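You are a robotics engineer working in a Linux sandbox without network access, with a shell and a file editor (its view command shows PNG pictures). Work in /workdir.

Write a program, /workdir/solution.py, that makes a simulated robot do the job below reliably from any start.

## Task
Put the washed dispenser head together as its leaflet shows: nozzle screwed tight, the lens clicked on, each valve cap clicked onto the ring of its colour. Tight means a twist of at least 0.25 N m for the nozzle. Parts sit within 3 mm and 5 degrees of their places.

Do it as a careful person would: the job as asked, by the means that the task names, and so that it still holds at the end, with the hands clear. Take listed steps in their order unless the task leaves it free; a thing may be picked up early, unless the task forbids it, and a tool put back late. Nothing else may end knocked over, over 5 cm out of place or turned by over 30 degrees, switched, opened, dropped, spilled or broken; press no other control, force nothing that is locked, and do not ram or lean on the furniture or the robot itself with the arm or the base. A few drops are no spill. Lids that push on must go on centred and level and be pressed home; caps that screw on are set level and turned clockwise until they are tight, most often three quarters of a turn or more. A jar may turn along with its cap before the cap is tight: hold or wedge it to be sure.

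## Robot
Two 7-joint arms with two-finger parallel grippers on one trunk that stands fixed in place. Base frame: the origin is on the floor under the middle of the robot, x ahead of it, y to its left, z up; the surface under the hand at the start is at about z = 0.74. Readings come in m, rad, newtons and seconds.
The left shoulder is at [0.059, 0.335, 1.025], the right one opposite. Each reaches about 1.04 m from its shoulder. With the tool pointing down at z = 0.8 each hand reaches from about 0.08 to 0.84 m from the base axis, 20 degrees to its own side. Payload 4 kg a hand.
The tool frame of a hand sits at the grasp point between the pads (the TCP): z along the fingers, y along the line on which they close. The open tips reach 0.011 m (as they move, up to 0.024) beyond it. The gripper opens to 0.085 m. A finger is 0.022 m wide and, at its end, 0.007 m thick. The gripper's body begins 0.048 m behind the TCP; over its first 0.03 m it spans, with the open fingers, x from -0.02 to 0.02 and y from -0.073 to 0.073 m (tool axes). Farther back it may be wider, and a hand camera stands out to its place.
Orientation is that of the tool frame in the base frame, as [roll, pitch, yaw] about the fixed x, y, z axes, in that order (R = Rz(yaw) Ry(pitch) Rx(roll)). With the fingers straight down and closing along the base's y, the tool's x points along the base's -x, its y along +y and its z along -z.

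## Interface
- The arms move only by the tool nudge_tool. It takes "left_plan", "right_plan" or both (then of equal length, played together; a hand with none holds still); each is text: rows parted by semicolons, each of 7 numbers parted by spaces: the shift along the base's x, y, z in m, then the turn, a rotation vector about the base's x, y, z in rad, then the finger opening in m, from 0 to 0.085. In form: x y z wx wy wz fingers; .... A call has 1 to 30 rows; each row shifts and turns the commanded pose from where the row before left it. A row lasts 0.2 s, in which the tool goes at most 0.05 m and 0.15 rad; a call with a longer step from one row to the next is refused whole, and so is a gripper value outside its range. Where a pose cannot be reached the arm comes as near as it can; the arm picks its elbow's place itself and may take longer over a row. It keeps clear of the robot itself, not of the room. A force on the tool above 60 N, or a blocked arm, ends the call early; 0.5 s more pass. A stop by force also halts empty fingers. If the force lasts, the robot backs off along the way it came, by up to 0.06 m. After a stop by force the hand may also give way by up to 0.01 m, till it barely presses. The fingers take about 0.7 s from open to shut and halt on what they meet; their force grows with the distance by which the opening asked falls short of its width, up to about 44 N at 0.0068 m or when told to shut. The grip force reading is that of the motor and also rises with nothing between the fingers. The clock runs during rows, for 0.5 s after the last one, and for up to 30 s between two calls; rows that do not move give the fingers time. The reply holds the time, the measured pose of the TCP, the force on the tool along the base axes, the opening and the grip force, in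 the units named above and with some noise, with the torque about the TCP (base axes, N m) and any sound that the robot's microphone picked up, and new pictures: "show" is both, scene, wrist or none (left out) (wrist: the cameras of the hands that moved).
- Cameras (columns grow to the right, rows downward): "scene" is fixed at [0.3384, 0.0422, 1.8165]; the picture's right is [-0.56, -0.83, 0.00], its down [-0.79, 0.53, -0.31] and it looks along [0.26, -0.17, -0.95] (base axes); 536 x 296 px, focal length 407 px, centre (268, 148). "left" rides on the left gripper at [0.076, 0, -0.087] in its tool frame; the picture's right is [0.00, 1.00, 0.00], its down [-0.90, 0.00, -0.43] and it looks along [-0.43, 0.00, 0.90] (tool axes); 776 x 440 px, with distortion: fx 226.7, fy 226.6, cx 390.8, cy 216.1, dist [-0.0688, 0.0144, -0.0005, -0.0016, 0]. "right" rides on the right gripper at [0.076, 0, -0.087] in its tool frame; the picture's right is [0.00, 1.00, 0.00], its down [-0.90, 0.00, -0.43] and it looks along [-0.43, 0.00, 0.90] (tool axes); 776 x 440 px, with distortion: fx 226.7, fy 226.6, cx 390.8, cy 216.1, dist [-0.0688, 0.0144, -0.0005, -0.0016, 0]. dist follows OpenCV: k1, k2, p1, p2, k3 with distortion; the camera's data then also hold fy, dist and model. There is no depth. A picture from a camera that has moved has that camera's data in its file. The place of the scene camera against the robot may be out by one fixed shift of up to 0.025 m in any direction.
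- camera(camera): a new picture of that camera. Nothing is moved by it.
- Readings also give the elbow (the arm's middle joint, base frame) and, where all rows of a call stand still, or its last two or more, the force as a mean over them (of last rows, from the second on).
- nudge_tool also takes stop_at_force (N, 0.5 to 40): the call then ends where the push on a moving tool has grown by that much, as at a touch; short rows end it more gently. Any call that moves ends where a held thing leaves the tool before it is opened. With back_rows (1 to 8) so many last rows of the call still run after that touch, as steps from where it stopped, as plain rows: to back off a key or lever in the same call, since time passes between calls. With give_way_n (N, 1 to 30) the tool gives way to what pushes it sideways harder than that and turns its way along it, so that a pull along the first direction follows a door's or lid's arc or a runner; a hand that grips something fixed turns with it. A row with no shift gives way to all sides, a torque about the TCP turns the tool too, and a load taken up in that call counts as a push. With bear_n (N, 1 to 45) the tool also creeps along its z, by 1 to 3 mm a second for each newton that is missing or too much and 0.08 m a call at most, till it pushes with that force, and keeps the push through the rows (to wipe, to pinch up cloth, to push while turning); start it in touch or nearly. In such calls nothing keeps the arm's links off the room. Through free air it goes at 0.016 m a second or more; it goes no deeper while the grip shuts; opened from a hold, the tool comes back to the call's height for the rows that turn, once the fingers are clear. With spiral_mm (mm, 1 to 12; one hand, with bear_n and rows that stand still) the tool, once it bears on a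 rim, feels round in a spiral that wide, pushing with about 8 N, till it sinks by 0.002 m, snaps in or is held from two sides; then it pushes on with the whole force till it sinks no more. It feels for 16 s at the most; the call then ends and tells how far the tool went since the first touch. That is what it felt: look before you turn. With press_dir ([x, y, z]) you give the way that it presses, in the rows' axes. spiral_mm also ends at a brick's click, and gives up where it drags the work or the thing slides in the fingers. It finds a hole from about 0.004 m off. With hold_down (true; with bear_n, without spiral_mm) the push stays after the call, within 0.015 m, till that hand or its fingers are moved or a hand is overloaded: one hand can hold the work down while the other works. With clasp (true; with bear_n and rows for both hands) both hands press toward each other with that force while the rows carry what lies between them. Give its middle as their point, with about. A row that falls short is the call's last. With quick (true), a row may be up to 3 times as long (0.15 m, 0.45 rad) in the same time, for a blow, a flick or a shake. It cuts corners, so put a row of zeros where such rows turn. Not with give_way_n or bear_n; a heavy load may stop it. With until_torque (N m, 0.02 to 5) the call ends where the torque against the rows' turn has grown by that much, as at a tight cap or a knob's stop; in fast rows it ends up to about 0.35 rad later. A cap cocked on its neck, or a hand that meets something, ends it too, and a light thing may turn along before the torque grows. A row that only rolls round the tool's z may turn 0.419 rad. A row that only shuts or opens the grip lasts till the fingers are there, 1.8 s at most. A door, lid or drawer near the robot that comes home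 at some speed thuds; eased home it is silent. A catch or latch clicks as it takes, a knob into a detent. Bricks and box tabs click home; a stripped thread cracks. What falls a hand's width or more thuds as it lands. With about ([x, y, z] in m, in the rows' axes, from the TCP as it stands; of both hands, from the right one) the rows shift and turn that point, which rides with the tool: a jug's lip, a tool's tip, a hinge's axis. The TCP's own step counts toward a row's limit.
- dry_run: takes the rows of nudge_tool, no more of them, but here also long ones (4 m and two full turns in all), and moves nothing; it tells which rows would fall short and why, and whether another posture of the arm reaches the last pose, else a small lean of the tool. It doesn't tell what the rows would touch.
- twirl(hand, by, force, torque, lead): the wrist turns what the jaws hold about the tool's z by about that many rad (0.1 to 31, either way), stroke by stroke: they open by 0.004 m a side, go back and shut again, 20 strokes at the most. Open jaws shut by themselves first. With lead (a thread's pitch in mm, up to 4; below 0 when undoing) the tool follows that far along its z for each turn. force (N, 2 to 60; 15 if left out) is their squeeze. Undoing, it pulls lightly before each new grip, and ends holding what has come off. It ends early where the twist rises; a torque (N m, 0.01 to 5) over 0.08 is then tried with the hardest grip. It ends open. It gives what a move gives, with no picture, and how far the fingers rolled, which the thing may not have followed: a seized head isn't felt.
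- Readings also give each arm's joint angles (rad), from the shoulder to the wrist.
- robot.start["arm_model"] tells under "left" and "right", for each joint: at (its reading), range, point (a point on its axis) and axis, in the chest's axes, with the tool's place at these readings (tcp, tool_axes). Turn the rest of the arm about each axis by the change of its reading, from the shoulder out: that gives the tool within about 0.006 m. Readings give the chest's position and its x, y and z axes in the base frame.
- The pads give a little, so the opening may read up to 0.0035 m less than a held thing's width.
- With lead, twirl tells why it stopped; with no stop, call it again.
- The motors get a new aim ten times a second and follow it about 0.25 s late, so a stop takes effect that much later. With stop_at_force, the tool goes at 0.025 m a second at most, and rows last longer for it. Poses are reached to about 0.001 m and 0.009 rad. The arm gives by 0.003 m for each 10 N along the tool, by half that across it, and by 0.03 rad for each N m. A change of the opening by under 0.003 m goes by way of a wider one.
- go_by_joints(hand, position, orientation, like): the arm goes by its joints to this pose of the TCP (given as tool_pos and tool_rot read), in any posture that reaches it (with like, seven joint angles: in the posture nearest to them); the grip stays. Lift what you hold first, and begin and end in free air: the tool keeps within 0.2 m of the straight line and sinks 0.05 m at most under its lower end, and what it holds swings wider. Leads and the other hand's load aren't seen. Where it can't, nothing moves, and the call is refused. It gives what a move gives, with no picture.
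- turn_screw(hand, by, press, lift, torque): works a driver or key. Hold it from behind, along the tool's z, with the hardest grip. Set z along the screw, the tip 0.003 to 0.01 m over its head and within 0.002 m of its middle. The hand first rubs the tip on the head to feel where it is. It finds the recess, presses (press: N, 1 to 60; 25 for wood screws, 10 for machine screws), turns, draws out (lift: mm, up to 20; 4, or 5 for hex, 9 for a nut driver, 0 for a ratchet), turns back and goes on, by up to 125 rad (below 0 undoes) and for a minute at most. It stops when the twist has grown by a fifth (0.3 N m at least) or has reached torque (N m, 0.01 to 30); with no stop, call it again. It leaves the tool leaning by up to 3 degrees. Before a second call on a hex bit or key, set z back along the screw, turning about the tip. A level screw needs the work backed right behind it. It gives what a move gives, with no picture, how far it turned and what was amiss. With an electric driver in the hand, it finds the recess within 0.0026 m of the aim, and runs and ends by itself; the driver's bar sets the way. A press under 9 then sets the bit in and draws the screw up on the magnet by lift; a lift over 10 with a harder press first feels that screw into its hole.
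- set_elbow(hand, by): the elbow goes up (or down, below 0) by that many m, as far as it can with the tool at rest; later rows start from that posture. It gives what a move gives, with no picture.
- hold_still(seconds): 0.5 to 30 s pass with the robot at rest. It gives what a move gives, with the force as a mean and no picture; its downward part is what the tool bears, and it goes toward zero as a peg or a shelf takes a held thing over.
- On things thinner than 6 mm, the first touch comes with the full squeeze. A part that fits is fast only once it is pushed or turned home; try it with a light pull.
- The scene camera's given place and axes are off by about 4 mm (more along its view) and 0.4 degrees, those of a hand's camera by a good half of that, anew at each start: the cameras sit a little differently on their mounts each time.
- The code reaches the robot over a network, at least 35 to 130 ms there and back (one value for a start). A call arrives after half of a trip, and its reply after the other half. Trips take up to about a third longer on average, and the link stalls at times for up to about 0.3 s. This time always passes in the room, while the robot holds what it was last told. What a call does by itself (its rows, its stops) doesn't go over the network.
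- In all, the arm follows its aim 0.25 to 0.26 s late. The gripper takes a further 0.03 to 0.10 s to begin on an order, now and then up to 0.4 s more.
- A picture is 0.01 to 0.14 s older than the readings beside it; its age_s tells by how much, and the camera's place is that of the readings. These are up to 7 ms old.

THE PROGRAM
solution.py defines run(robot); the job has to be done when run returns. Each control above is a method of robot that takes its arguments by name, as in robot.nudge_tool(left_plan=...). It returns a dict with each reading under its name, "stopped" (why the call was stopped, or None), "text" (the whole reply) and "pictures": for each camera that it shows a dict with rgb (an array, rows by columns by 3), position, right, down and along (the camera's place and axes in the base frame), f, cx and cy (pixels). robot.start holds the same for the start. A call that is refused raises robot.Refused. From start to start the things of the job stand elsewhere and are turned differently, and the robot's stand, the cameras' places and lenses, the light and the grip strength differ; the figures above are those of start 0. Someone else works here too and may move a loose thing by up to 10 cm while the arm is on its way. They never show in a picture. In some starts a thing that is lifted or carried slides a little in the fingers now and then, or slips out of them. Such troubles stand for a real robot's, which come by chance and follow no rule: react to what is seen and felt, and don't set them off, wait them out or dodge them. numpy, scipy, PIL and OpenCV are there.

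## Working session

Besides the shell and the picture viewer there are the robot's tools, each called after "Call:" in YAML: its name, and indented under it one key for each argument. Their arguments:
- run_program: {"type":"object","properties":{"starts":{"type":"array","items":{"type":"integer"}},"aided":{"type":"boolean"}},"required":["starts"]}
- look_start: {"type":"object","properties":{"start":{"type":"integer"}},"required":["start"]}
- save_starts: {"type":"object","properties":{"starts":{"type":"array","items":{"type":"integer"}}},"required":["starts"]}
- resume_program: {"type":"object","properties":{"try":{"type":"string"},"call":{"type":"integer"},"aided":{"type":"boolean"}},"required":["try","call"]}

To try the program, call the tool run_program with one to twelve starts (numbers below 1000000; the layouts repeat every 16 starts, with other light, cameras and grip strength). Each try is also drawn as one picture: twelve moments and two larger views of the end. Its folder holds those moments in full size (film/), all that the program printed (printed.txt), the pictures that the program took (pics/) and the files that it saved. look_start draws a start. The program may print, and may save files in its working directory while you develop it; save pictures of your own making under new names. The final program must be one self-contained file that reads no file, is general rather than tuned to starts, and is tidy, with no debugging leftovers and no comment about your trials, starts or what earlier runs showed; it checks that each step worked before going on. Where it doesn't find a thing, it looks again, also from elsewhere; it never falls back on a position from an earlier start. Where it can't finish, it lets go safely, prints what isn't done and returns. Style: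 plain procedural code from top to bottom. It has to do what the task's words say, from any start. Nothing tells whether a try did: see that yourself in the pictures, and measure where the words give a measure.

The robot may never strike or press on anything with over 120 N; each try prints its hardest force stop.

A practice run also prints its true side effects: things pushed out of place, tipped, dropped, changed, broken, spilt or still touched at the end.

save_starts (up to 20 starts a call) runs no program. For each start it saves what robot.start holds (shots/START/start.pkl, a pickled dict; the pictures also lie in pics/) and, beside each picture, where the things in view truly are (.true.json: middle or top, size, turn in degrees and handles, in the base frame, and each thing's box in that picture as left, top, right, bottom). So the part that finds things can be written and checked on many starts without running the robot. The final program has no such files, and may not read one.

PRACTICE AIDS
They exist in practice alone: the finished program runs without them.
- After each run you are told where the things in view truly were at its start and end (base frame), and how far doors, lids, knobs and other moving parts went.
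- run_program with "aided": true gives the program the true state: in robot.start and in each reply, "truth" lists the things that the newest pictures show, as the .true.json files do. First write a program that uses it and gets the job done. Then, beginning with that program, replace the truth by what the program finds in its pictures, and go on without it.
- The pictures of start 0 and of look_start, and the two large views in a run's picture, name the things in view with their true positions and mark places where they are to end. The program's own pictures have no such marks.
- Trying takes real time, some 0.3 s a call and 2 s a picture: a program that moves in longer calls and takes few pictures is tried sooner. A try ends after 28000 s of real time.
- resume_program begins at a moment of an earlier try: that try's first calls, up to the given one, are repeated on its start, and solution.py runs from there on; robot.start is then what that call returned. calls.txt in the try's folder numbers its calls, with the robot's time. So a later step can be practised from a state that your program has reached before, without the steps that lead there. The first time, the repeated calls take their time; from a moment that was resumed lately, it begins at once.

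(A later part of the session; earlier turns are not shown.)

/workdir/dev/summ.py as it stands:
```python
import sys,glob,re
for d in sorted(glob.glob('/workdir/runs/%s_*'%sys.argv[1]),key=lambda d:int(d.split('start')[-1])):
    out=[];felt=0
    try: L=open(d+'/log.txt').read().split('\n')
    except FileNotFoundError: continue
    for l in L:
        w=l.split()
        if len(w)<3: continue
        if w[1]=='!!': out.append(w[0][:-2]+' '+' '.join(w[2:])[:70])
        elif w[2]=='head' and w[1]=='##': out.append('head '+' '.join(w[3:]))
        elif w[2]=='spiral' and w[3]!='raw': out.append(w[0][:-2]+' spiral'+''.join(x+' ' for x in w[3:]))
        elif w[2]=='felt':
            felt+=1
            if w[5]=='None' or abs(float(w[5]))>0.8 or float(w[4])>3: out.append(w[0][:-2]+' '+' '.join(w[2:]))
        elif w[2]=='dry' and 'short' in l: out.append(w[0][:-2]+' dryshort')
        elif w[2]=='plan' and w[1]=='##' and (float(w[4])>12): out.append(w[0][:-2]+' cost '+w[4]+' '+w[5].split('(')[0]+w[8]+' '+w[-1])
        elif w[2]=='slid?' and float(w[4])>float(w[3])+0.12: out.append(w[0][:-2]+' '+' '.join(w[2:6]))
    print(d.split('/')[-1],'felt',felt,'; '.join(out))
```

```bash
cd /workdir/dev; cat vision.py parts.py
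```

```text
# ---------------------------------------------------------------- pictures, and the head in them

HEAD_HEIGHT, PLATE_HEIGHT = 0.055, 0.008
RING_CIRCLE, RING_RADIUS, DISC_RADIUS, POST_CIRCLE = 0.054, 0.0204, 0.076, 0.061
RING_ANGLE = {"orange": -0.25 * np.pi, "blue": 0.25 * np.pi, "yellow": 0.75 * np.pi, "red": -0.75 * np.pi}
HUE = {"red": 183.0, "orange": 228.0, "yellow": 257.0, "green": 325.0, "blue": 40.0}


def mounting(picture, position, axes):
    """A hand camera's place and turn in the frame of its tool, as the robot gives them."""
    camera_axes = np.array([picture[key] for key in ("right", "down", "along")], float).T
    return np.r_[(picture["position"] - position) @ axes, Rotation.from_matrix(axes.T @ camera_axes).as_rotvec()]


def eye(view):
    return view["position"] + view["axes"] @ state["mount"][view["hand"]][:3]


def project(view, points, mount=None):
    mount = state["mount"][view["hand"]] if mount is None else mount
    local = (points - (view["position"] + view["axes"] @ mount[:3])) @ (view["axes"] @ cv2.Rodrigues(mount[3:])[0])
    depth = np.maximum(local[..., 2], 0.01)
    x, y = np.clip(local[..., 0] / depth, -3, 3), np.clip(local[..., 1] / depth, -3, 3)
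    k1, k2, p1, p2, k3 = view["dist"]
    r2 = x * x + y * y
    radial = 1 + r2 * (k1 + r2 * (k2 + r2 * k3))
    return np.stack([view["f"] * (x * radial + 2 * p1 * x * y + p2 * (r2 + 2 * x * x)) + view["cx"],
                     view["fy"] * (y * radial + p1 * (r2 + 2 * y * y) + 2 * p2 * x * y) + view["cy"]], -1)


def sample(image, pixels):
    flat = pixels.reshape(-1, pixels.shape[-2], 2).astype(np.float32)
    return cv2.remap(image, flat, None, cv2.INTER_LINEAR).reshape(pixels.shape[:-1] + image.shape[2:])


def finger_boxes(opening):
    """Corners of boxes round the pads and links of both fingers, in the tool frame."""
    half, tip = opening / 2, tip_reach(opening)
    boxes = []
    for side in (-1, 1):
        for width, inner, outer, low, high in ((0.0115, 0.0, 0.008, 0.0, 0.012), (0.0115, 0.0, 0.014, 0.012, 0.038),
                                               (0.020, 0.002, 0.034, 0.038, 0.075)):
            boxes.append([[x, side * (half + y), tip - z] for x in (-width, width) for y in (inner, outer) for z in (low, high)])
    return np.array(boxes)


def edge_field(tone):
    """The direction of the edge at each pixel as a vector of twice its angle: near 1 long on an edge, short elsewhere."""
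    dx, dy = cv2.Sobel(tone, cv2.CV_32F, 1, 0, scale=1 / 8), cv2.Sobel(tone, cv2.CV_32F, 0, 1, scale=1 / 8)
    xx, yy, xy = (cv2.transform(product, np.ones((1, 3))) for product in (dx * dx, dy * dy, dx * dy))
    norm = cv2.dilate(xx + yy, np.ones((3, 3), np.uint8)) + 0.02 ** 2
    return cv2.merge([(xx - yy) / norm, 2 * xy / norm])


def doubled(normals):
    x, y = normals[..., 0], normals[..., 1]
    return np.stack([x * x - y * y, 2 * x * y], -1)


def prepare(hand, picture, tool_position, tool_axes, opening):
    view = {key: picture[key] for key in ("f", "cx", "cy")}
    view.update(hand=hand, position=tool_position, axes=tool_axes, fy=picture.get("fy", picture["f"]), dist=picture.get("dist", np.zeros(5)))
    view["rgb"] = picture["rgb"].astype(np.float32)
    red, green, blue = cv2.split(np.log(cv2.GaussianBlur(view["rgb"], (0, 0), 0.7) + 10.0))
    view["tone"] = np.dstack([(red + green + blue) / 3, green - red, blue - green])

    clear = np.zeros(red.shape, np.uint8)
    clear[2:int(view["cy"] + 0.55 * view["fy"]), 2:-2] = 1
    for box in finger_boxes(opening):
        corners = project(view, tool_position + box @ tool_axes.T)
        cv2.fillConvexPoly(clear, cv2.convexHull(np.round(corners).astype(np.int32)), 0)
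    view["clear"] = cv2.erode(clear, np.ones((5, 5), np.uint8)).astype(np.float32)

    cool = view["tone"][(clear > 0) & (view["tone"][..., 1] > 0.03) & (view["tone"][..., 2] > -0.03)]
    view["table_tone"] = np.median(cool, axis=0) if len(cool) > 500 else np.median(view["tone"][clear > 0], axis=0)

    view["edges"] = edge_field(view["tone"]) * view["clear"][..., None]
    return view


def take_picture(hand):
    play(hand, [STILL], show="wrist")
    return prepare(hand, state["reply"]["pictures"][hand], *tool_frame(hand), reading(hand, "finger_gap"))


def grid(low, high, step):
    xs, ys = np.arange(low[0], high[0], step), np.arange(low[1], high[1], step)
    return np.stack([*np.meshgrid(xs, ys, indexing="ij"), np.zeros((len(xs), len(ys)))], -1)


def view_weight(view, points):
    ray = eye(view) - points
    return (np.maximum(ray[..., 2], 0) ** 2 / (ray ** 2).sum(-1) ** 2).astype(np.float32)


def colour_match(chroma, colour):
    """How well (0 to 1) a chroma, taken against the table's, shows a paint colour."""
    miss = (np.degrees(np.arctan2(chroma[..., 1], chroma[..., 0])) - HUE[colour] + 180) % 360 - 180
    strength = np.linalg.norm(chroma, axis=-1) / (0.25 if colour == "blue" else 0.6)
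    return np.exp(-(miss / (35 if colour in ("blue", "green") else 20)) ** 2) * np.clip(2 * strength - 1, 0, 1)


def fused_map(views, cells, measure):
    """A measure of the pictures at the cells of a grid, as a mean in which near and steep views count most."""
    size = cells.shape[1::-1]
    coarse = cv2.resize(cells, (size[0] // 3, size[1] // 3))
    total, weight = 0.0, 0.3
    for view in views:
        pixels = cv2.resize(project(view, coarse).astype(np.float32), size)
        share = cv2.resize(view_weight(view, coarse), size) * sample(view["clear"], pixels)
        total, weight = total + measure(view, pixels) * share[..., None], weight + share
    return total / weight[..., None]


def ring_place(head, colour):
    return head[:3] + RING_CIRCLE * heading(head[3] + RING_ANGLE[colour])


def find_head(views):
    step = 0.002
    cells = grid((0.25, -0.5), (0.9, 0.5), step) + (state["table"] + HEAD_HEIGHT) * UP
    paint = fused_map(views, cells, lambda view, pixels: np.dstack(
        [colour_match((sample(view["tone"], pixels) - view["table_tone"])[..., 1:], colour) for colour in RING_ANGLE]))
    radius = np.hypot(*np.mgrid[-10:11, -10:11]) * step
    band = (radius > 0.012) & (radius < 0.020)
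    rings = cv2.filter2D(paint.astype(np.float32), -1, band / band.sum())
    best = (0.0, None)
    for turn in np.radians(np.arange(0, 360, 3)):
        fit = sum(np.roll(rings[..., k], -np.round(RING_CIRCLE * heading(turn + angle)[:2] / step).astype(int), (0, 1))
                  for k, angle in enumerate(RING_ANGLE.values())) / 4
        if fit.max() > best[0]:
            best = (fit.max(), np.r_[cells.reshape(-1, 3)[fit.argmax()], unwind(turn, 0)])
    return best[1] if best[0] > 0.25 else None


def across(view, points, tangents):
    """The pixels of points on an outline, and the outline's normals there."""
    pixels = project(view, points)
    along = project(view, points + 1e-4 * tangents) - pixels
    lengths = np.linalg.norm(along, axis=1) + 1e-9
    return pixels, along[:, ::-1] * [1, -1] / lengths[:, None], lengths


def edge_fit(view, points, tangents, shifts):
    """For each shift of an outline: the sum of its agreement with the picture's edges, and the count of its points in view."""
    _, normals, lengths = across(view, points, tangents)
    lengths /= lengths.max()
    pixels = project(view, points + shifts[:, None])
    return (sample(view["edges"], pixels) * doubled(normals)).sum(2) @ lengths, sample(view["clear"], pixels) @ lengths


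def snap(view, points, tangents, span):
    """Where the strongest edge lies within span pixels of each point of an outline, and how far to trust it."""
    pixels, normals, _ = across(view, points, tangents)
    offsets = np.arange(-span - 2, span + 2.01, 0.125)
    lines = pixels[:, None] + offsets[:, None] * normals[:, None]
    slope = np.linalg.norm(ndimage.gaussian_filter1d(sample(view["rgb"], lines), 5, axis=1, order=1), axis=2)[:, 16:-16]
    peak = slope.argmax(1)
    found = pixels + offsets[16 + peak, None] * normals
    agreement = (sample(view["edges"], found[None])[0] * doubled(normals)).sum(1)
    return found, normals, np.maximum(agreement, 0) * (peak > 0) * (peak < slope.shape[1] - 1)


def ring_rims(head, radius=RING_RADIUS):
    """Points and tangents of the rings' outer rims, save where they run close to the edge of the disc."""
    outward = heading(np.add.outer(head[3] + np.array(list(RING_ANGLE.values())), np.radians(np.linspace(35, 325, 40))))
    centres = np.array([ring_place(head, colour) for colour in RING_ANGLE])
    return (centres[:, None] + radius * outward).reshape(-1, 3), np.cross(UP, outward).reshape(-1, 3)


def calibrate(views, head):
    """Fits the head's pose and the error of each hand camera's mounting to the rims of the rings."""
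    def misses(guess, seen):
        mounts = dict(zip(HANDS, guess[5:].reshape(2, 6)))
        result = [(guess[5:] - given) / np.tile([0.002] * 3 + [0.005] * 3, 2), [(guess[2] - head[2]) / 0.00002]]
        for view, (found, normals, trust) in zip(views, seen):
            miss = ((project(view, ring_rims(guess[:4], guess[4])[0], mounts[view["hand"]]) - found) * normals).sum(1)
            result.append(trust * miss / (1 + (miss / 0.5) ** 2) ** 0.25 / 0.5)
        return np.concatenate(result)

    given = np.concatenate([state["mount"][hand] for hand in HANDS])
    guess = np.r_[head, RING_RADIUS, given]
    for reach in (0.007, 0.002, 0.0, 0.0):
        shifts = grid((-reach, -reach), (reach + 1e-6, reach + 1e-6), 0.0005).reshape(-1, 3)
        points, tangents = ring_rims(guess[:4], guess[4])
        seen = [snap(view, points + shifts[edge_fit(view, points, tangents, shifts)[0].argmax()], tangents, 1.5) for view in views]
        guess = least_squares(lambda x: misses(x, seen), guess, x_scale=0.001).x
        state["mount"] = dict(zip(HANDS, guess[5:].reshape(2, 6)))
    return guess[:4], np.mean([trust.mean() for _, _, trust in seen])


# ---------------------------------------------------------------- finding the parts

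# Each kind of part is a body of revolution. In mm: profile lists (radius, height) from its foot up, rims the circles that
# show as edges within its silhouette; rests are the tilts (degrees) in which it can stay on a level surface.
KINDS = {
    "gasket": dict(profile=[(25, 0), (26, 1), (26, 3.5), (24.5, 5)], rims=[(19, 3.2)], rests=[0], colours=["green"]),
    "diffuser": dict(profile=[(8, 0), (8, 12), (15, 12), (15, 24.4), (12.4, 27)], rims=[(15, 24.5), (8, 0)], rests=[0, 60, 90, 180], colours=["plain", "black"]),
    "nozzle": dict(profile=[(25.5, 0), (25.5, 44.7), (16.5, 64)], rims=[(16.5, 64), (13.1, 64), (20, 0)], rests=[0, 90, 180], colours=["black"]),
    "sleeve": dict(profile=[(9.8, 0), (9.8, 39.3), (9.2, 40)], rims=[(9.8, 39.6), (5.8, 39), (9.8, 0), (5.8, 0)], rests=[0, 90], colours=["plain", "black"]),
    "piston": dict(profile=[(4.5, 0), (5.4, 1.5), (5.4, 36), (8.2, 36), (8.2, 47), (7.3, 48)], rims=[(7.4, 48), (7.4, 48)], rests=[0, 85, 180], colours=["plain", "black"]),
    "cap": dict(profile=[(13.8, 0), (13.8, 30.2), (12.2, 32)], rims=[(13.8, 30), (13.8, 0), (10.5, 0)], rests=[0, 90, 180], colours=list(RING_ANGLE)),
    "lens": dict(profile=[(8.4, 0), (8.1, 12), (7.5, 16), (5.7, 19.6), (3.2, 21.8), (0.5, 22.6)], rims=[], rests=[0, 90, 180], colours=["red"]),
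}
GASKET_REST = 0.01
HUES = {"blue": (15, 100, 0.17), "red": (155, 203, 0.55), "orange": (203, 242, 0.55), "yellow": (242, 290, 0.55), "green": (290, 360, 0.35),
        "wood": (190, 270, 0.31)}
PROFILE = {kind: np.array(shape["profile"]) / 1000 for kind, shape in KINDS.items()}
HEIGHT = {kind: profile[-1, 1] for kind, profile in PROFILE.items()}
RADIUS = {kind: profile[:, 0].max() for kind, profile in PROFILE.items()}


def resting(kind, middle, tilt=0.0, direction=0.0):
    """A part that rests with its middle above the given point of a level surface."""
    axis = np.cos(tilt) * UP + np.sin(tilt) * heading(direction)
    radii, heights = PROFILE[kind].T
    lift = -np.min((heights - HEIGHT[kind] / 2) * np.cos(tilt) - radii * np.sin(tilt))
    return dict(kind=kind, middle=middle + lift * UP, axis=axis, support=middle[2])


def tilt_and_direction(part):
    x, y, rise = part["axis"]
    return np.arccos(np.clip(rise, -1, 1)), np.arctan2(y, x)


def circle_about(axis, count):
    return heading(np.arange(count) * 2 * np.pi / count)[:, :2] @ np.linalg.svd(axis[None])[2][1:]


def outline(part, viewpoint, spacing=0.002):
    """Points and tangents of the edges that a part shows from a viewpoint."""
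    kind, axis = part["kind"], part["axis"]
    profile, foot = PROFILE[kind], part["middle"] - axis * HEIGHT[kind] / 2
    rise = (viewpoint - foot) @ axis
    toward = viewpoint - foot - rise * axis + 1e-7 * np.cross(axis, (1, 2, 3))
    distance = np.linalg.norm(toward)
    frame = np.array([toward / distance, np.cross(axis, toward) / distance, axis])

    points, tangents = [], []
    for radius, height in [*profile, *np.reshape(KINDS[kind]["rims"], (-1, 2)) / 1000]:
        outward = heading(np.arange(0, 2 * np.pi, spacing / radius))
        points.append(radius * outward + height * UP)
        tangents.append(np.cross(UP, outward))
    corners = sum(len(circle) for circle in points[:len(profile)])
    for (r0, h0), (r1, h1) in zip(profile, profile[1:]):
        cosine = (r0 + (r1 - r0) / (h1 - h0) * (rise - h0)) / distance if h1 > h0 else 1.0
        for outward in heading(np.array([-1, 1]) * np.arccos(cosine)) if abs(cosine) < 1 else ():
            side = (r1 - r0) * outward + (h1 - h0) * UP
            shares = np.arange(spacing / 2, h1 - h0, spacing)[:, None] / (h1 - h0)
            points.append(r0 * outward + h0 * UP + shares * side)
            tangents.append(np.tile(side / np.linalg.norm(side), (len(shares), 1)))
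    points, tangents = np.concatenate(points), np.concatenate(tangents)

    rays = (distance, 0, rise) - points
    depths = 0.0007 * 1.5 ** np.arange(12)
    probes = points + np.multiply.outer(np.r_[depths, -depths], rays / np.linalg.norm(rays, axis=1, keepdims=True))
    inside = np.hypot(probes[..., 0], probes[..., 1]) < np.interp(probes[..., 2], profile[:, 1], profile[:, 0], 0, 0) - 0.0001
    shown = ~inside[:12].any(0)
    shown[:corners] &= ~inside[12:, :corners].any(0)
    return foot + points[shown] @ frame, tangents[shown] @ frame


def best_views(views, point, count=4):
    weights = np.array([view_weight(view, point) * sample(view["clear"], project(view, point[None, None]))[0, 0] for view in views])
    chosen = [k for k in np.argsort(-weights)[:count] if weights[k] > 0.1 * weights.max()]
    return [(views[k], np.sqrt(weights[k]) / np.sqrt(weights[chosen]).sum()) for k in chosen]


def match(views, part, reach=0.003, step=0.001, ways=np.eye(3)):
    """The part, shifted to where its outline agrees best with the pictures, with that agreement (up to 1) as its score."""
    shifts = grid((-reach, -reach), (reach + 1e-6, reach + 1e-6), step).reshape(-1, 3) @ ways
    total, count = np.zeros(len(shifts)), np.full(len(shifts), 1e-9)
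    for view, weight in best_views(views, part["middle"]):
        agreement, length = edge_fit(view, *outline(part, eye(view)), shifts)
        total, count = total + weight * agreement, count + weight * length
    best = np.argmax(total / (count + 0.3 * count.max()))
    score = total[best] / count[best]
    return dict(part, middle=part["middle"] + shifts[best], score=score, size=count[best])


def evidence(part):
    return (part["score"] - 0.2) * np.sqrt(part["size"])


def refine(views, part):
    """The best fit close to a part's supposed pose; one that lies is also turned a little."""
    part = match(views, part)
    tilt, direction = tilt_and_direction(part)
    if np.sin(tilt) > 0.1 and part["score"] > 0.15:
        for turn in (0.08, 0.04, 0.02):
            direction = tilt_and_direction(part)[1]
            turned = [dict(part, axis=resting(part["kind"], UP, tilt, direction + way)["axis"]) for way in (-turn, turn)]
            part = max([part] + [match(views, other, 0.0014, 0.0007) for other in turned], key=evidence)
    return match(views, part, 0.0008, 0.0001)


def cover(view, pixels):
    """1 where the picture shows something other than the table, lit or in shadow."""
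    light, green, blue = np.moveaxis(sample(view["tone"], pixels) - view["table_tone"], -1, 0)
    warm, bluish = (green + blue < -0.13) | (blue < -0.09), (green + blue > 0.22) & (green > 0.06)
    return (warm | bluish | (light < -0.85) | (light > 0.6))[..., None]


def look_up(values, cells, points):
    """The values of a map at the cells nearest to the points."""
    index = np.round((points - cells[0, 0])[..., :2] / (cells[1, 1] - cells[0, 0])[:2]).astype(int)
    return values[np.clip(index[..., 0], 0, values.shape[0] - 1), np.clip(index[..., 1], 0, values.shape[1] - 1)]


def contrast(shares, cells, part):
    """How much more of the table is covered along the axis of a lying part than to either side of it."""
    tilt, direction = tilt_and_direction(part)
    if np.sin(tilt) < 0.1 or part["support"] > state["table"]:
        return 0.5
    flank = RADIUS[part["kind"]] + 0.005
    line = part["middle"] + np.outer(np.linspace(-0.35, 0.35, 8) * HEIGHT[part["kind"]], part["axis"])
    lines = line + np.outer((-flank, flank, -0.002, 0, 0.002), heading(direction + np.pi / 2))[:, None]
    shares = look_up(shares, cells, lines).mean(1)
    return shares[2:].max() - 0.7 * shares[:2].max() - 0.3 * shares[:2].min()


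def disc(radius):
    return cv2.getStructuringElement(cv2.MORPH_ELLIPSE, (2 * radius + 1, 2 * radius + 1))


def scan(views, groups, low, high):
    """Proposes, for each group of shapes, the places between low and high where both sides of an outline show from above."""
    step, margin = 0.0015, 32
    cells = grid(low - margin * step, high + margin * step, step)
    levels = {}

    def edges_at(level):
        if level not in levels:
            field = fused_map(views, cells + level * 0.004 * UP, lambda view, pixels: edge_field(sample(view["tone"], pixels)))
            levels[level] = cv2.split(field.astype(np.float32))
        return levels[level]

    support = groups[0][0]["support"]
    inner = cells[margin:-margin, margin:-margin]
    rows, columns = inner.shape[:2]
    shares = fused_map(views, inner + (support + 0.009) * UP, cover)[..., 0]
    bulky = (cv2.morphologyEx(shares, cv2.MORPH_OPEN, disc(11)) > 0.65) & (support == state["table"])
    proposals = []
    for group in groups:
        best, which = np.zeros(inner.shape[:2], np.float32), np.zeros(inner.shape[:2], int)
        for index, shape in enumerate(group):
            points, tangents = outline(shape, shape["middle"] + 0.25 * UP, 0.003)
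            sides = points @ heading(tilt_and_direction(shape)[1] + np.pi / 2) > 0
            expected = doubled(tangents[:, :2] * (1, -1)) * 2 / (tangents[:, :2] ** 2).sum()
            halves = np.zeros((2, rows, columns), np.float32)
            for point, weights, side in zip(points, expected, sides):
                row, column = margin + np.round(point[:2] / step).astype(int)
                for channel, weight in zip(edges_at(round(point[2] / 0.004)), weights):
                    cv2.scaleAdd(channel[row:row + rows, column:column + columns], weight, halves[int(side)], halves[int(side)])
            score = 0.7 * halves.min(0) + 0.3 * halves.max(0)
            which[score > best] = index
            best = np.maximum(best, score)
        if RADIUS[group[0]["kind"]] < 0.012:
            best[bulky] = 0
        peaks = np.argwhere((best == cv2.dilate(best, disc(5))) & (best > 0.1))
        ranked = []
        for row, column in sorted(peaks, key=lambda peak: -best[tuple(peak)])[:60]:
            shape = group[which[row, column]]
            proposal = dict(shape, middle=shape["middle"] + inner[row, column])
            proposal["contrast"] = contrast(shares, inner, proposal)
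            ranked.append((best[row, column] + 0.3 * proposal["contrast"], proposal))
        proposals += [proposal for _, proposal in sorted(ranked, key=lambda entry: -entry[0])[:10]]
    return proposals


def colour_of(views, part):
    """The name of a part's colour, as the best lit pictures show it."""
    kind, axis = part["kind"], part["axis"]
    radius = 0.85 * np.interp(0.8 * HEIGHT[kind], *PROFILE[kind].T[::-1])
    points = part["middle"] + 0.3 * HEIGHT[kind] * axis + radius * circle_about(axis, 16)
    tones = []
    for view, _ in best_views(views, part["middle"]):
        pixels = project(view, points[None])
        tones.extend((sample(view["tone"], pixels) - view["table_tone"])[sample(view["clear"], pixels) > 0.9])
    tones = np.reshape(tones or np.zeros(3), (-1, 3))
    light, *chroma = np.median(tones[tones[:, 0] >= np.median(tones[:, 0])], axis=0)
    hue = np.degrees(np.arctan2(chroma[1], chroma[0])) % 360
    for colour, (low, high, strength) in HUES.items():
        if low <= hue < high and np.hypot(*chroma) > strength:
            return colour
    return "black" if light < -0.55 else "plain"


def hollowness(views, cap, end):
    """How much the top (end 1) or the foot (end -1) of a cap looks open, by the shade within its rim; 0 if no view faces it."""
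    outward = end * cap["axis"]
    centre = cap["middle"] + outward * HEIGHT["cap"] / 2
    total, weight = 0.0, 0.01
    for view, _ in best_views(views, centre):
        ray = eye(view) - centre
        share = max(ray @ outward / np.linalg.norm(ray), 0) ** 4
        inner, outer = sample(view["tone"], project(view, centre + np.multiply.outer((0.009, 0.0114), circle_about(outward, 24))))
        total, weight = total + share * (np.median((outer - inner)[:, 0]) - 0.2), weight + share
    return total / weight


def right_way_round(views, part):
    """The part or the same end for end, whichever the pictures show."""
    tilt, direction = tilt_and_direction(part)
    if part["kind"] == "cap":
        return part if hollowness(views, part, 1) <= hollowness(views, part, -1) else dict(part, axis=-part["axis"])
    if np.sin(tilt) < 0.1 or part["kind"] == "sleeve":
        return part
    return max(part, refine(views, dict(part, axis=resting(part["kind"], UP, tilt, direction + np.pi)["axis"])), key=evidence)


def rail_direction(views, gasket):
    """Which way the rails of the rest run under the gasket."""
    def agreement(angle):
        along, sideways = heading(angle), heading(angle + np.pi / 2)
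        points = np.array([gasket["middle"] - HEIGHT["gasket"] / 2 * UP + u * sideways + v * along
                           for u in (-0.0065, 0.0065) for v in np.linspace(-0.016, 0.016, 17)])
        return sum(edge_fit(view, points, np.tile(along, (len(points), 1)), np.outer((-0.0005, 0, 0.0005), sideways))[0].max() for view in views)

    return max(np.radians(np.arange(0, 180, 3)), key=agreement)


def footprint(part):
    """Upright cylinders (x, y, radius, top) that together hold a part."""
    kind, axis = part["kind"], part["axis"]
    if abs(axis[2]) > 0.9:
        return np.array([[*part["middle"][:2], RADIUS[kind], part["middle"][2] + HEIGHT[kind] / 2]])
    along = np.linspace(-1, 1, 5) * max(HEIGHT[kind] / 2 - RADIUS[kind] / 2, 0)
    return np.array([[*(part["middle"] + step * axis)[:2], RADIUS[kind], part["support"] + 2 * RADIUS[kind]] for step in along])


def gap_between(first, second):
    a, b = footprint(first)[:, None], footprint(second)
    return np.min(np.hypot(a[..., 0] - b[:, 0], a[..., 1] - b[:, 1]) - a[..., 2] - b[:, 2])


def find_parts(views, kinds, low, high, support):
    """The parts of these kinds that the pictures show between two corners, on a surface at the height of support."""
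    groups = []
    for kind in kinds:
        for tilt in np.radians(KINDS[kind]["rests"]):
            directions = np.radians(np.arange(0, 180 if kind in ("sleeve", "cap") else 360, 9)) if np.sin(tilt) > 0.1 else [0.0]
            groups.append([resting(kind, support * UP, tilt, direction) for direction in directions])
    if "gasket" in kinds:
        groups.append([resting("gasket", (support + GASKET_REST) * UP)])
    candidates = []
    for proposal in scan(views, groups, low, high):
        colour = colour_of(views, proposal)
        if colour in KINDS[proposal["kind"]]["colours"]:
            part = refine(views, proposal)
            candidates.append(dict(part, colour=colour if part["kind"] == "cap" else None, trust=evidence(part) + 2 * part["contrast"]))
    parts = []
    for part in sorted(candidates, key=lambda part: -part["trust"]):
        if part["trust"] > 1.3 and all(gap_between(part, other) > -0.004 for other in parts):
            parts.append(right_way_round(views, part))
    return parts
```

```bash
cd /workdir/runs/013_start37; ls -la . film pics | head -50; cat printed.txt; tail -15 log.txt | cut -c1-400; tail -5 calls.txt | cut -c1-300
```

```text
.:
total 12088
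drwxr-xr-x  4 agent agent     4096 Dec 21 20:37 .
drwxr-xr-x 41 agent agent     4096 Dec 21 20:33 ..
-rw-r--r--  1 agent agent     1141 Jan  1  1970 calls.txt
drwxr-xr-x  2 agent agent     4096 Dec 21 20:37 film
-rw-r--r--  1 agent agent  1289033 Jan  1  1970 film.png
-rw-r--r--  1 agent agent     6051 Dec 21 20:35 log.txt
drwxr-xr-x  2 agent agent     4096 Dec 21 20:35 pics
-rw-r--r--  1 agent agent 10987486 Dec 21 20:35 pics.rec
-rw-r--r--  1 agent agent        0 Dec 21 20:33 printed.txt
-rw-r--r--  1 agent agent    65495 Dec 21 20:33 solution.py

film:
total 2644
drwxr-xr-x 2 agent agent   4096 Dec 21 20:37 .
drwxr-xr-x 4 agent agent   4096 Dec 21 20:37 ..
-rw-r--r-- 1 agent agent 269754 Jan  1  1970 00_0s.png
-rw-r--r-- 1 agent agent 210014 Jan  1  1970 01_20s.png
-rw-r--r-- 1 agent agent 214807 Jan  1  1970 02_26s.png
-rw-r--r-- 1 agent agent 214014 Jan  1  1970 03_37s.png
-rw-r--r-- 1 agent agent 216839 Jan  1  1970 04_43s.png
-rw-r--r-- 1 agent agent 212492 Jan  1  1970 05_55s.png
-rw-r--r-- 1 agent agent 212918 Jan  1  1970 06_60s.png
-rw-r--r-- 1 agent agent 218615 Jan  1  1970 07_72s.png
-rw-r--r-- 1 agent agent 217547 Jan  1  1970 08_78s.png
-rw-r--r-- 1 agent agent 218591 Jan  1  1970 09_91s.png
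-rw-r--r-- 1 agent agent 210178 Jan  1  1970 10_103s.png
-rw-r--r-- 1 agent agent 259187 Jan  1  1970 11_115s.png

pics:
total 10304
drwxr-xr-x 2 agent agent   4096 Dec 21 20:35 .
drwxr-xr-x 4 agent agent   4096 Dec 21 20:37 ..
-rw-r--r-- 1 agent agent    273 Jan  1  1970 000_left.json
-rw-r--r-- 1 agent agent 412135 Jan  1  1970 000_left.png
-rw-r--r-- 1 agent agent    273 Jan  1  1970 000_right.json
-rw-r--r-- 1 agent agent 403950 Jan  1  1970 000_right.png
-rw-r--r-- 1 agent agent    197 Jan  1  1970 000_scene.json
-rw-r--r-- 1 agent agent 230487 Jan  1  1970 000_scene.png
-rw-r--r-- 1 agent agent    277 Jan  1  1970 006_left.json
-rw-r--r-- 1 agent agent 420429 Jan  1  1970 006_left.png
-rw-r--r-- 1 agent agent    279 Jan  1  1970 008_left.json
-rw-r--r-- 1 agent agent 429893 Jan  1  1970 008_left.png
-rw-r--r-- 1 agent agent    272 Jan  1  1970 011_left.json
-rw-r--r-- 1 agent agent 431133 Jan  1  1970 011_left.png
-rw-r--r-- 1 agent agent    279 Jan  1  1970 013_left.json
-rw-r--r-- 1 agent agent 422828 Jan  1  1970 013_left.png
-rw-r--r-- 1 agent agent    278 Jan  1  1970 016_left.json
-rw-r--r-- 1 agent agent 446808 Jan  1  1970 016_left.png
  77.5   c40 nudge r 11  [566.9 114.6 855.9] [-1.1 -0.4  0. ] 85.4 [ 0.5  1.1 -0.7  0.7  0.6  1.4  0.9] 
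  80.4   c41 nudge r 1 {'show': 'wrist'} [567.2 114.5 856.1] [ 0.6 -0.1  0.1] 85.4 [ 0.5  1.1 -0.7  0.7  0.6  1.4  0.9] 
  81.2   c42 nudge r 11  [567.4 114.6 854.4] [-0.8  0.3 -0.7] 85.4 [ 0.6  1.1 -0.4  0.7  0.4  1.4 -0.4] 
  84.1   c43 nudge r 1 {'show': 'wrist'} [567.8 114.5 854.7] [-0.6  0.2  0.6] 85.4 [ 0.6  1.1 -0.4  0.7  0.4  1.4 -0.4] 
  84.9   c44 nudge r 11  [566.3 114.5 855.4] [ 0.3 -0.3 -0.1] 85.4 [ 0.7  1.1 -0.2  0.7  0.2  1.4 -1.7] 
  87.8   c45 nudge r 1 {'show': 'wrist'} [566.4 114.3 854.4] [ 0.8 -0.2  0.4] 85.4 [ 0.7  1.1 -0.2  0.7  0.2  1.4 -1.7] 
  88.7   c46 nudge r 7  [450.  114.6 999.9] [ 0.6 -1.3  0. ] 85.4 [ 0.7  0.7 -0.2  0.9  0.2  1.5 -1.9] 
  90.8   c47 go_by r 1  [ 320.5 -519.6 1019.8] [ 0.  -0.1  0.7] 85.4 [-1.5  0.2 -1.   1.9  0.1  1.2  2. ] 
 102.7   c48 nudge l 13  [563.8 134.9 925.2] [ 0.7  0.  -0.3] 85.1 [-0.1  0.9 -1.   1.3  0.7  1.3  2. ] 
 106.1   c49 nudge l 2  [562.3 135.6 855. ] [-0.3  0.7 -0.3] 85.1 [-0.1  0.9 -1.   1.4  0.8  1.2  2. ] 
 107.1   c50 nudge l 1 {'show': 'wrist'} [562.3 135.9 855.4] [-0.2 -0.2  0.4] 85.1 [-0.1  0.9 -1.   1.4  0.8  1.2  2. ] 
 108.0   c51 nudge l 11  [563.6 135.1 855.2] [ 0.2  0.2 -0.4] 85.1 [ 0.   0.8 -0.7  1.4  0.5  1.1  0.8] 
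 110.9   c52 nudge l 1 {'show': 'wrist'} [563.5 135.3 855.1] [-0.2  0.9 -0.5] 85.1 [ 0.   0.8 -0.7  1.4  0.5  1.1  0.8] 
 111.7   c53 nudge l 11  [564.5 135.1 855.5] [-0.4 -0.5  1.3] 85.1 [ 0.2  0.8 -0.3  1.4  0.2  1.  -0.4] 
 114.6   c54 nudge l 1 {'show': 'wrist'} [564.6 135.5 855.5] [ 0.2 -0.2  0.2] 85.1 [ 0.2  0.8 -0.3  1.4  0.2  1.  -0.4] 
50 108.0 s nudge_tool
51 110.9 s nudge_tool
52 111.7 s nudge_tool
53 114.6 s nudge_tool
54 115.4 s nudge_tool
```

```bash
cat /sys/fs/cgroup/memory.events /sys/fs/cgroup/memory.max /sys/fs/cgroup/memory.peak 2>/dev/null; dmesg 2>/dev/null | tail -5; free -m; df -h /workdir | tail -1; du -sh /workdir/runs; cd /workdir/dev; python summ.py 013 | cut -c1-1500
```

```text
               total        used        free      shared  buff/cache   available
Mem:            3987         409        3343          13         497        3577
Swap:              0           0           0
/dev/vda        252G  4.0G   78G   5% /
2.6G	/workdir/runs
013_start19 felt 10 head [631.98 -19.73 795.08 -0. ] 0.65; 734 piston: the hand could not reach its aim; 737 piston: the hand could not reach its aim; 738 piston: the hand could not reach its aim; 740 piston: the hand could not reach its aim; 741 piston: the hand could not reach its aim; 742 piston: the hand could not reach its aim; 744 piston: the hand could not reach its aim; 745 piston: the hand could not reach its aim; 746 piston: the hand could not reach its aim; 747 piston: the hand could not reach its aim; 749 piston: the hand could not reach its aim; 750 piston: the hand could not reach its aim; 752 piston: the hand could not reach its aim; 753 piston: the hand could not reach its aim; 754 piston: the hand could not reach its aim; 755 piston: the hand could not reach its aim; 757 piston: the hand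 could not reach its aim; 758 piston: the hand could not reach its aim; 760 piston: the hand could not reach its aim; 761 piston: the hand could not reach its aim; 762 piston: the hand could not reach its aim; 764 piston: the hand could not reach its aim; 765 piston: the hand could not reach its aim; 767 piston: the hand could not reach its aim; 768 piston: the hand could not reach its aim; 769 piston: the hand could not reach its aim; 771 piston: the hand could not reach its aim; 772 piston: the hand could not reach its aim; 774 piston: the hand could not reach its aim; 775 piston: the hand could not reach its aim; 786 Not done: piston (blue), cap (orange), cap (red), cap (ye
013_start22 felt 16 head [581.95 129.98 794.98 -1.75] 0.79; 578 spiral[0.24 1.13 9.19] ; 697 spiral[ 0.73 0.45 11. ] ; 907 spiral[-0.13 0.26 0.9 ] ; 1064 lens: the fingers did not close on it; 1123 spiral[-0.01 -0.06 -0. ] ; 1141 The dispenser head is together.
013_start29 felt 10 head [632.01 -20.03 794.98 0.16] 0.69; 772 piston: the hand could not reach its aim; 774 piston: the hand could not reach its aim; 775 piston: the hand could not reach its aim; 777 piston: the hand could not reach its aim; 779 piston: the hand could not reach its aim; 781 piston: the hand could not reach its aim; 783 piston: the hand could not reach its aim; 784 piston: the hand could not reach its aim; 786 piston: the hand could not reach its aim; 788 piston: the hand could not reach its aim; 790 piston: the hand could not reach its aim; 791 piston: the hand could not reach its aim; 793 piston: the hand could not reach its aim; 795 piston: the hand could not reach its aim; 797 piston: the hand could not reach its aim; 799 piston: the hand could not reach its aim; 800 piston: the hand could not reach its aim; 802 piston: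 the hand could not reach its aim; 804 piston: the hand could not reach its aim; 806 piston: the hand could not reach its aim; 807 piston: the hand could not reach its aim; 809 piston: the hand could not reach its aim; 811 piston: the hand could not reach its aim; 813 piston: the hand could not reach its aim; 814 piston: the hand could not reach its aim; 816 piston: the hand could not reach its aim; 818 piston: the hand could not reach its aim; 820 piston: the hand could not reach its aim; 821 piston: the hand could not reach its aim; 823 piston: the hand could not reach its aim; 835 Not done: piston (blue), cap (orange), cap (red), cap (ye
013_start31 felt 16 head [581.94 30.18 794.98 0.42] 0.76; 196 spiral[-0.03 0.89 5.7 ] ; 558 spiral[-0.52 0. 9.72] ; 623 slid? 0.30 0.56 2.40; 623 piston: it has slid in the fingers; 730 slid? 0.15 0.67 2.00; 730 piston: it has slid in the fingers; 969 slid? -0.20 0.30 4.40; 969 lens: it has slid in the fingers; 1025 The dispenser head is together.
013_start32 felt 16 head [581.99 -69.8 794.88 0.25] 0.80; 220 slid? 0.30 0.69 -1.60; 220 diffuser: it has slid in the fingers; 284 nozzle: stopped in row 8 (right hand): the held thing left the tool; 774 slid? 0.29 0.48 1.60; 774 piston: it has slid in the fingers; 938 cap: stopped in row 15 (right hand): the held thing left the tool; 1045 spiral[ 1.2 -0.68 25.7 ] ; 1063 spiral[ 2.12 -0.71 25.7 ] ; 1063 cap: it does not go into its seat; 1270 The dispenser head is together.
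013_start33 felt 16 head [581.97 30.29 795.18 -0.29] 0.75; 927 The dispenser head is together.
013_start34 felt 16 head [581.96 -19.97 795.18 -0.46] 0.76; 922 cap: it is not where it was seen; 1094 The dispenser head is together.
013_start37 felt 0 
013_start41 felt 16 head [631.97 30.06 795.18 0.35] 0.70; 198 cost 64.40 diffuser/t0 True; 203 cost 64.10 diffuser/t0 True; 532 slid? 0.41 0.61 1.20; 532 sleeve: it has slid in the fingers; 561 slid? 0.62 0.75 0.80; 965 The dispenser head is together.
013_start43 felt 10 head [582.06 80.02 794.78 0.01] 0.79; 251 slid? 0.19 0.52 3.20; 251 nozzle: it has slid in the fingers; 596 spiral[-0.58 -0.41 9.91] ; 718 cost 18.90 piston/t85 False; 722 cost 18.70 piston/t85 False; 771 piston: the fingers met something on the way down; 817 piston: the fingers met something on the way down; 839 piston: neither hand can take it; 931 piston: neither hand can take it; 1037 piston: it is not where it was seen; 1056 piston: it is not where it was seen; 1067 piston: neither hand can take it; 1186 piston: the fingers met something on the way down; 1216 piston: it is not where it was seen; 1226 piston: neither hand can take it; 1336 piston: it is not where it was seen; 1353 piston: it is not where it was seen; 1376 piston: it is not where it was seen; 1387 piston: neither hand can take it; 1402 piston: the hand could not reach its aim; 1410 Not done: piston (blue), cap (orange), cap (red), cap (yellow), cap (b
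013_start44 felt 16 head [581.95 30.31 795.18 1.12] 0.76; 920 spiral[-0.43 -0.33 1.61] ; 1036 The dispenser head is together.
013_start46 felt 16 head [582.01 -19.79 795.28 0.66] 0.75; 230 spiral[-0. 0.61 3.1 ] ; 685 slid? 0.37 0.54 1.20; 685 piston: it has slid in the fingers; 939 slid? 0.28 0.45 -1.20; 939 lens: it has slid in the fingers; 984 spiral[ 0.2 -0.06 0. ] ; 998 The dispenser head is together.
```

```bash
cd /workdir/runs/013_start19; grep -n "could not reach" log.txt | head -2; n=$(grep -n "could not reach" log.txt | head -1 | cut -d: -f1); sed -n "$((n-14)),$((n+10))p" log.txt | cut -c1-520
```

```text
461: 734.9 !! piston: the hand could not reach its aim
464: 737.1 !! piston: the hand could not reach its aim
 705.0   c344 nudge r 1 {'stop_at_force': 5.0} [590.8  22.  862.5] [0.7 0.9 0.2] 16.8 [ 0.9  0.9  0.3  1.1  0.1  1.1 -1.4] 
 705.9 ## centred [ 0.18  0.96 41.09]
 705.9   c345 nudge r 13 {'stop_at_force': 3.0} [591.3  22.5 836.1] [-0.1  0.1 -0.8] 16.8 [ 0.9  0.9  0.3  1.1  0.1  1.1 -1.4] 
 709.1 ## down 3.00 [ 0.65  1.42 14.69] -0.71 [-0.1  0.1 -0.8]
 709.1   c346 nudge r 1  [591.6  22.5 837. ] [-0.4  0.   0.6] 26.4 [ 0.9  0.9  0.3  1.1  0.1  1.1 -1.4] 
 710.2   c347 nudge r 2  [592.   20.9 884.6] [-0.6 -0.6  0. ] 26.4 [ 0.8  0.9  0.3  1.1  0.1  1.2 -1.4] 
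 711.3   c348 nudge r 1  [587.3  23.5 886.6] [ 0.7 -0.7  0.3] 26.4 [ 0.9  0.9  0.3  1.1  0.1  1.2 -1.4] 
 712.2   c349 nudge r 1  [587.4  23.5 886.8] [-0.4  0.  -0.3] 0.1 [ 0.9  0.9  0.3  1.1  0.1  1.2 -1.4] 
 713.4   c350 nudge r 7 {'stop_at_force': 3.0} [588.   24.9 845.5] [-0.8  0.9 -0.2] 0.1 [ 0.9  0.9  0.3  1.1  0.1  1.1 -1.4] stopped in row 7 (right hand): TOUCH
 716.7 ## felt piston 3.00 -0.49 False
 716.7 ## plan left 11.30 piston/(781.6 -5.2 764 t0 d0 s0.44 T3.2) [ 0.78  0.    0.79  2.27 -0.45] [ 0.67  0.03  0.84  1.4  -0.45] True
 716.7   c351 nudge r 7  [448.   25.5 999.3] [0.  0.8 0.6] 0.1 [ 0.8  0.6  0.2  1.3 -0.1  1.3 -1.4] 
 719.0   c352 go_by r 1  [ 320.  -520.2 1020. ] [-0.4  0.2 -0.1] 0.1 [-1.5  0.2 -1.   1.9  0.1  1.2  2. ] 
 729.5   c353 nudge l 16  [702.2  34.8 923.5] [ 1.  -0.9 -0.7] 0.0 [ 0.4  1.3 -0.3  0.   0.3  1.8  0.1] left hand out of reach, approached as far as the arm can: row 16 (row 16: joint 4 at its end (1 is at the shoulder); short by 0.015 m and 0.0 rad)
 734.9 !! piston: the hand could not reach its aim
 734.9 ## plan left 9.90 piston/(781.6 -5.2 764 t0 d0 s0.44 T3.2) [ 0.78 -0.    0.79  2.44 -0.45] [ 0.67  0.03  0.84  1.4  -0.45] True
 734.9   c354 nudge l 2  [702.6  34.8 923.2] [ 0.8  0.7 -0.8] 0.0 [ 0.4  1.3 -0.2  0.   0.2  1.8  0.1] left hand out of reach, approached as far as the arm can: row 2 (row 2: joint 4 at its end (1 is at the shoulder); short by 0.013 m and 0.017 rad)
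 737.1 !! piston: the hand could not reach its aim
 737.1 ## plan left 9.90 piston/(781.6 -5.2 764 t0 d0 s0.44 T3.2) [ 0.78 -0.    0.79  2.44 -0.45] [ 0.67  0.03  0.84  1.4  -0.45] True
 737.1   c355 nudge l 2  [703.3  34.9 924.7] [-0.7  0.8 -0.4] 0.0 [ 0.4  1.3 -0.2  0.   0.2  1.8  0.1] left hand out of reach, approached as far as the arm can: row 2 (row 2: joint 4 at its end (1 is at the shoulder); short by 0.012 m and 0.017 rad)
 738.5 !! piston: the hand could not reach its aim
 738.5 ## plan left 9.90 piston/(781.6 -5.2 764 t0 d0 s0.44 T3.2) [ 0.78 -0.    0.79  2.44 -0.45] [ 0.67  0.03  0.84  1.4  -0.45] True
 738.5   c356 nudge l 2  [704.8  34.2 924.1] [ 0.6  0.3 -0.2] 0.0 [ 0.4  1.3 -0.2  0.1  0.2  1.8  0.1] left hand out of reach, approached as far as the arm can: row 2 (row 2: joint 4 at its end (1 is at the shoulder); short by 0.012 m and 0.017 rad)
 740.0 !! piston: the hand could not reach its aim
 740.0 ## plan left 9.90 piston/(781.6 -5.2 764 t0 d0 s0.44 T3.2) [ 0.78 -0.    0.79  2.44 -0.45] [ 0.67  0.03  0.84  1.4  -0.45] True
```

```bash
cd /workdir/runs/013_start43; awk '$1>715 && $1<1070' log.txt | grep -v "show': 'wrist'" | grep -E "##|!!|TOUCH" | cut -c1-420
```

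```text
 715.6   c368 nudge l 7 {'stop_at_force': 3.0} [544.1 119.  844.8] [-0.7  0.5  0.7] 0.0 [ 0.2  0.8 -0.4  1.5  0.4  1.   0.2] stopped in row 6 (left hand): TOUCH
 718.7 ## felt piston 3.00 0.17 False
 718.7 ## plan left 18.90 piston/(549.4 309.7 747 t85 d-17 s0.35 T2.9) [0.55 0.31 0.77 2.85 0.  ] [0.42 0.16 0.77 2.79 0.  ] False
 722.3 ## seen piston/(549.8 310.2 747 t85 d-17 s0.60 T2.9)
 722.3 ## dry every row is in reach
 722.3 ## plan left 18.70 piston/(549.7 310.1 747 t85 d-17 s0.60 T2.9) [0.55 0.31 0.77 2.85 0.  ] [0.42 0.16 0.77 2.79 0.  ] False
 725.9 ## seen piston/(549.5 310.3 747 t85 d-17 s0.46 T2.9)
 731.7 ## seen piston/(549.0 310.0 747 t85 d-17 s0.51 T2.9)
 733.8 ## held [-0.27  0.   17.48] [ 1.    0.   -0.09] 11.00
 737.2   c382 nudge l 17 {'stop_at_force': 3.0} [419.9 158.7 764.7] [ 0.4 -1.   0.4] 11.0 [ 0.3  0.7 -0.2  2.   0.3  0.5 -0.4] stopped in row 11 (left hand): TOUCH
 747.1 ## plan right 11.10 piston/(419.7 158.7 747 t85 d-20 s0.00 T5.0) [ 0.43  0.16  0.76 -0.36 -0.93] [ 0.34  0.01  0.77 -0.35  0.55] False
 761.4 ## seen piston/(419.4 158.5 747 t85 d-20 s0.59 T5.0)
 761.4 ## dry every row is in reach
 761.4 ## plan right 9.60 piston/(419.5 158.5 747 t85 d-20 s0.59 T5.0) [ 0.43  0.16  0.76 -0.36 -0.93] [ 0.34  0.01  0.77 -0.35  0.55] False
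 767.0 ## seen piston/(419.3 158.5 747 t85 d-20 s0.52 T5.0)
 768.0   c394 nudge r 3 {'stop_at_force': 5.0} [424.1 156.5 798.7] [-0.3 -0.3 -0.4] 20.9 [ 0.5  1.6 -1.1  0.4  0.3  1.8  2. ] stopped in row 3 (right hand): TOUCH
 771.1 !! piston: the fingers met something on the way down
 792.6 ## found ['cap/blu(431.0 74.2 756 t0 d0 s0.69 T6.1)', 'piston/(419.5 158.2 747 t85 d-20 s0.50 T3.0)', 'piston/(319.3 173.5 764 t0 d0 s0.33 T2.1)', 'piston/(497.9 146.2 747 t85 d87 s0.31 T1.5)']
 792.6 ## plan right 11.20 piston/(419.5 158.2 747 t85 d-20 s0.50 T3.0) [ 0.43  0.16  0.76 -0.35 -0.93] [ 0.34  0.01  0.77 -0.35  0.55] False
 808.2 ## seen piston/(420.2 158.2 747 t85 d-20 s0.58 T3.0)
 808.2 ## dry every row is in reach
 808.2 ## plan right 10.10 piston/(420.3 158.2 747 t85 d-20 s0.58 T3.0) [ 0.43  0.16  0.76 -0.35 -0.93] [ 0.34  0.01  0.77 -0.35  0.55] False
 813.6 ## seen piston/(419.4 158.4 747 t85 d-20 s0.53 T3.0)
 814.5   c414 nudge r 3 {'stop_at_force': 5.0} [428.1 155.9 801.6] [ 0.7 -0.2 -0.5] 20.9 [ 0.5  1.6 -1.2  0.3  0.3  1.8  2. ] stopped in row 3 (right hand): TOUCH
 817.6 !! piston: the fingers met something on the way down
 839.1 ## found ['cap/blu(431.1 74.5 756 t0 d0 s0.68 T6.0)', 'piston/(419.4 158.5 747 t85 d-20 s0.48 T1.6)', 'piston/(316.1 171.6 764 t0 d0 s0.29 T1.8)']
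 839.1 !! piston: neither hand can take it
 898.3 ## found ['cap/yel(554.9 -77.2 756 t0 d0 s0.77 T6.7)', 'cap/ora(658.3 -217.8 756 t0 d0 s0.72 T6.5)', 'cap/red(694.8 -26.2 756 t0 d0 s0.72 T6.2)', 'cap/blu(430.6 75.3 756 t0 d0 s0.62 T5.2)', 'lens/(691.8 -288.1 751 t0 d0 s0.71 T4.0)', 'piston/(419.5 158.4 747 t85 d-20 s0.49 T1.7)', 'piston/(887.3 586.7 764 t180 d0 s0.36 T2.5)', 'piston/(878.0 575.7 764 t180 d0 s0.32 T2.0)']
 931.5 ## found ['cap/red(695.2 -26.2 756 t0 d0 s0.72 T6.5)', 'piston/(440.1 142.0 764 t0 d0 s0.27 T1.6)']
 931.5 ## found ['piston/(491.9 102.1 802 t85 d-95 s0.29 T1.9)', 'piston/(493.5 35.1 802 t85 d-89 s0.27 T1.6)']
 931.5 ## found ['piston/(499.7 14.7 755 t85 d-89 s0.24 T1.3)']
 931.5 !! piston: neither hand can take it
 993.6 ## found ['cap/yel(555.0 -77.1 756 t0 d0 s0.74 T6.6)', 'cap/ora(658.2 -218.0 756 t0 d0 s0.72 T6.5)', 'cap/blu(431.2 74.4 756 t0 d0 s0.72 T6.4)', 'cap/red(694.8 -26.3 756 t0 d0 s0.70 T6.0)', 'lens/(691.9 -288.2 751 t0 d0 s0.73 T4.2)', 'piston/(419.5 158.3 747 t85 d-20 s0.53 T1.9)', 'piston/(895.5 594.2 764 t0 d0 s0.33 T1.4)', 'piston/(884.5 583.3 764 t0 d0 s0.32 T1.2)']
1026.0 ## found ['cap/red(695.2 -26.3 756 t0 d0 s0.73 T6.6)', 'piston/(440.3 141.9 764 t0 d0 s0.28 T1.7)']
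1026.0 ## found ['piston/(493.5 126.1 802 t85 d89 s0.29 T1.7)', 'piston/(486.9 76.1 802 t85 d116 s0.23 T1.3)']
1026.0 ## found ['piston/(499.6 14.1 755 t85 d-89 s0.26 T1.5)']
1026.0 ## plan left 1.50 piston/(440.3 141.9 764 t0 d0 s0.28 T1.7) [0.44 0.14 0.79 0.52 0.  ] [0.62 0.12 0.83 0.7  0.  ] True
1037.5 ## seen piston/(443.3 137.1 764 t0 d0 s0.11 T1.7)
1037.5 !! piston: it is not where it was seen
1051.3 ## found ['cap/blu(431.2 74.1 756 t0 d0 s0.66 T5.7)', 'piston/(419.4 158.1 747 t85 d-20 s0.49 T1.8)', 'piston/(326.3 152.1 764 t0 d0 s0.35 T2.3)']
1051.3 ## plan left 2.10 piston/(326.3 152.1 764 t0 d0 s0.35 T2.3) [0.33 0.15 0.79 0.17 0.  ] [0.62 0.12 0.83 0.7  0.  ] True
1056.8 ## seen piston/(328.2 156.9 764 t0 d0 s0.07 T2.3)
1056.8 !! piston: it is not where it was seen
1067.0 ## found ['cap/blu(431.4 74.0 756 t0 d0 s0.73 T6.6)', 'piston/(419.6 158.2 747 t85 d-20 s0.53 T0.5)', 'piston/(194.1 17.4 747 t85 d99 s0.13 T1.3)']
1067.0 !! piston: neither hand can take it
```

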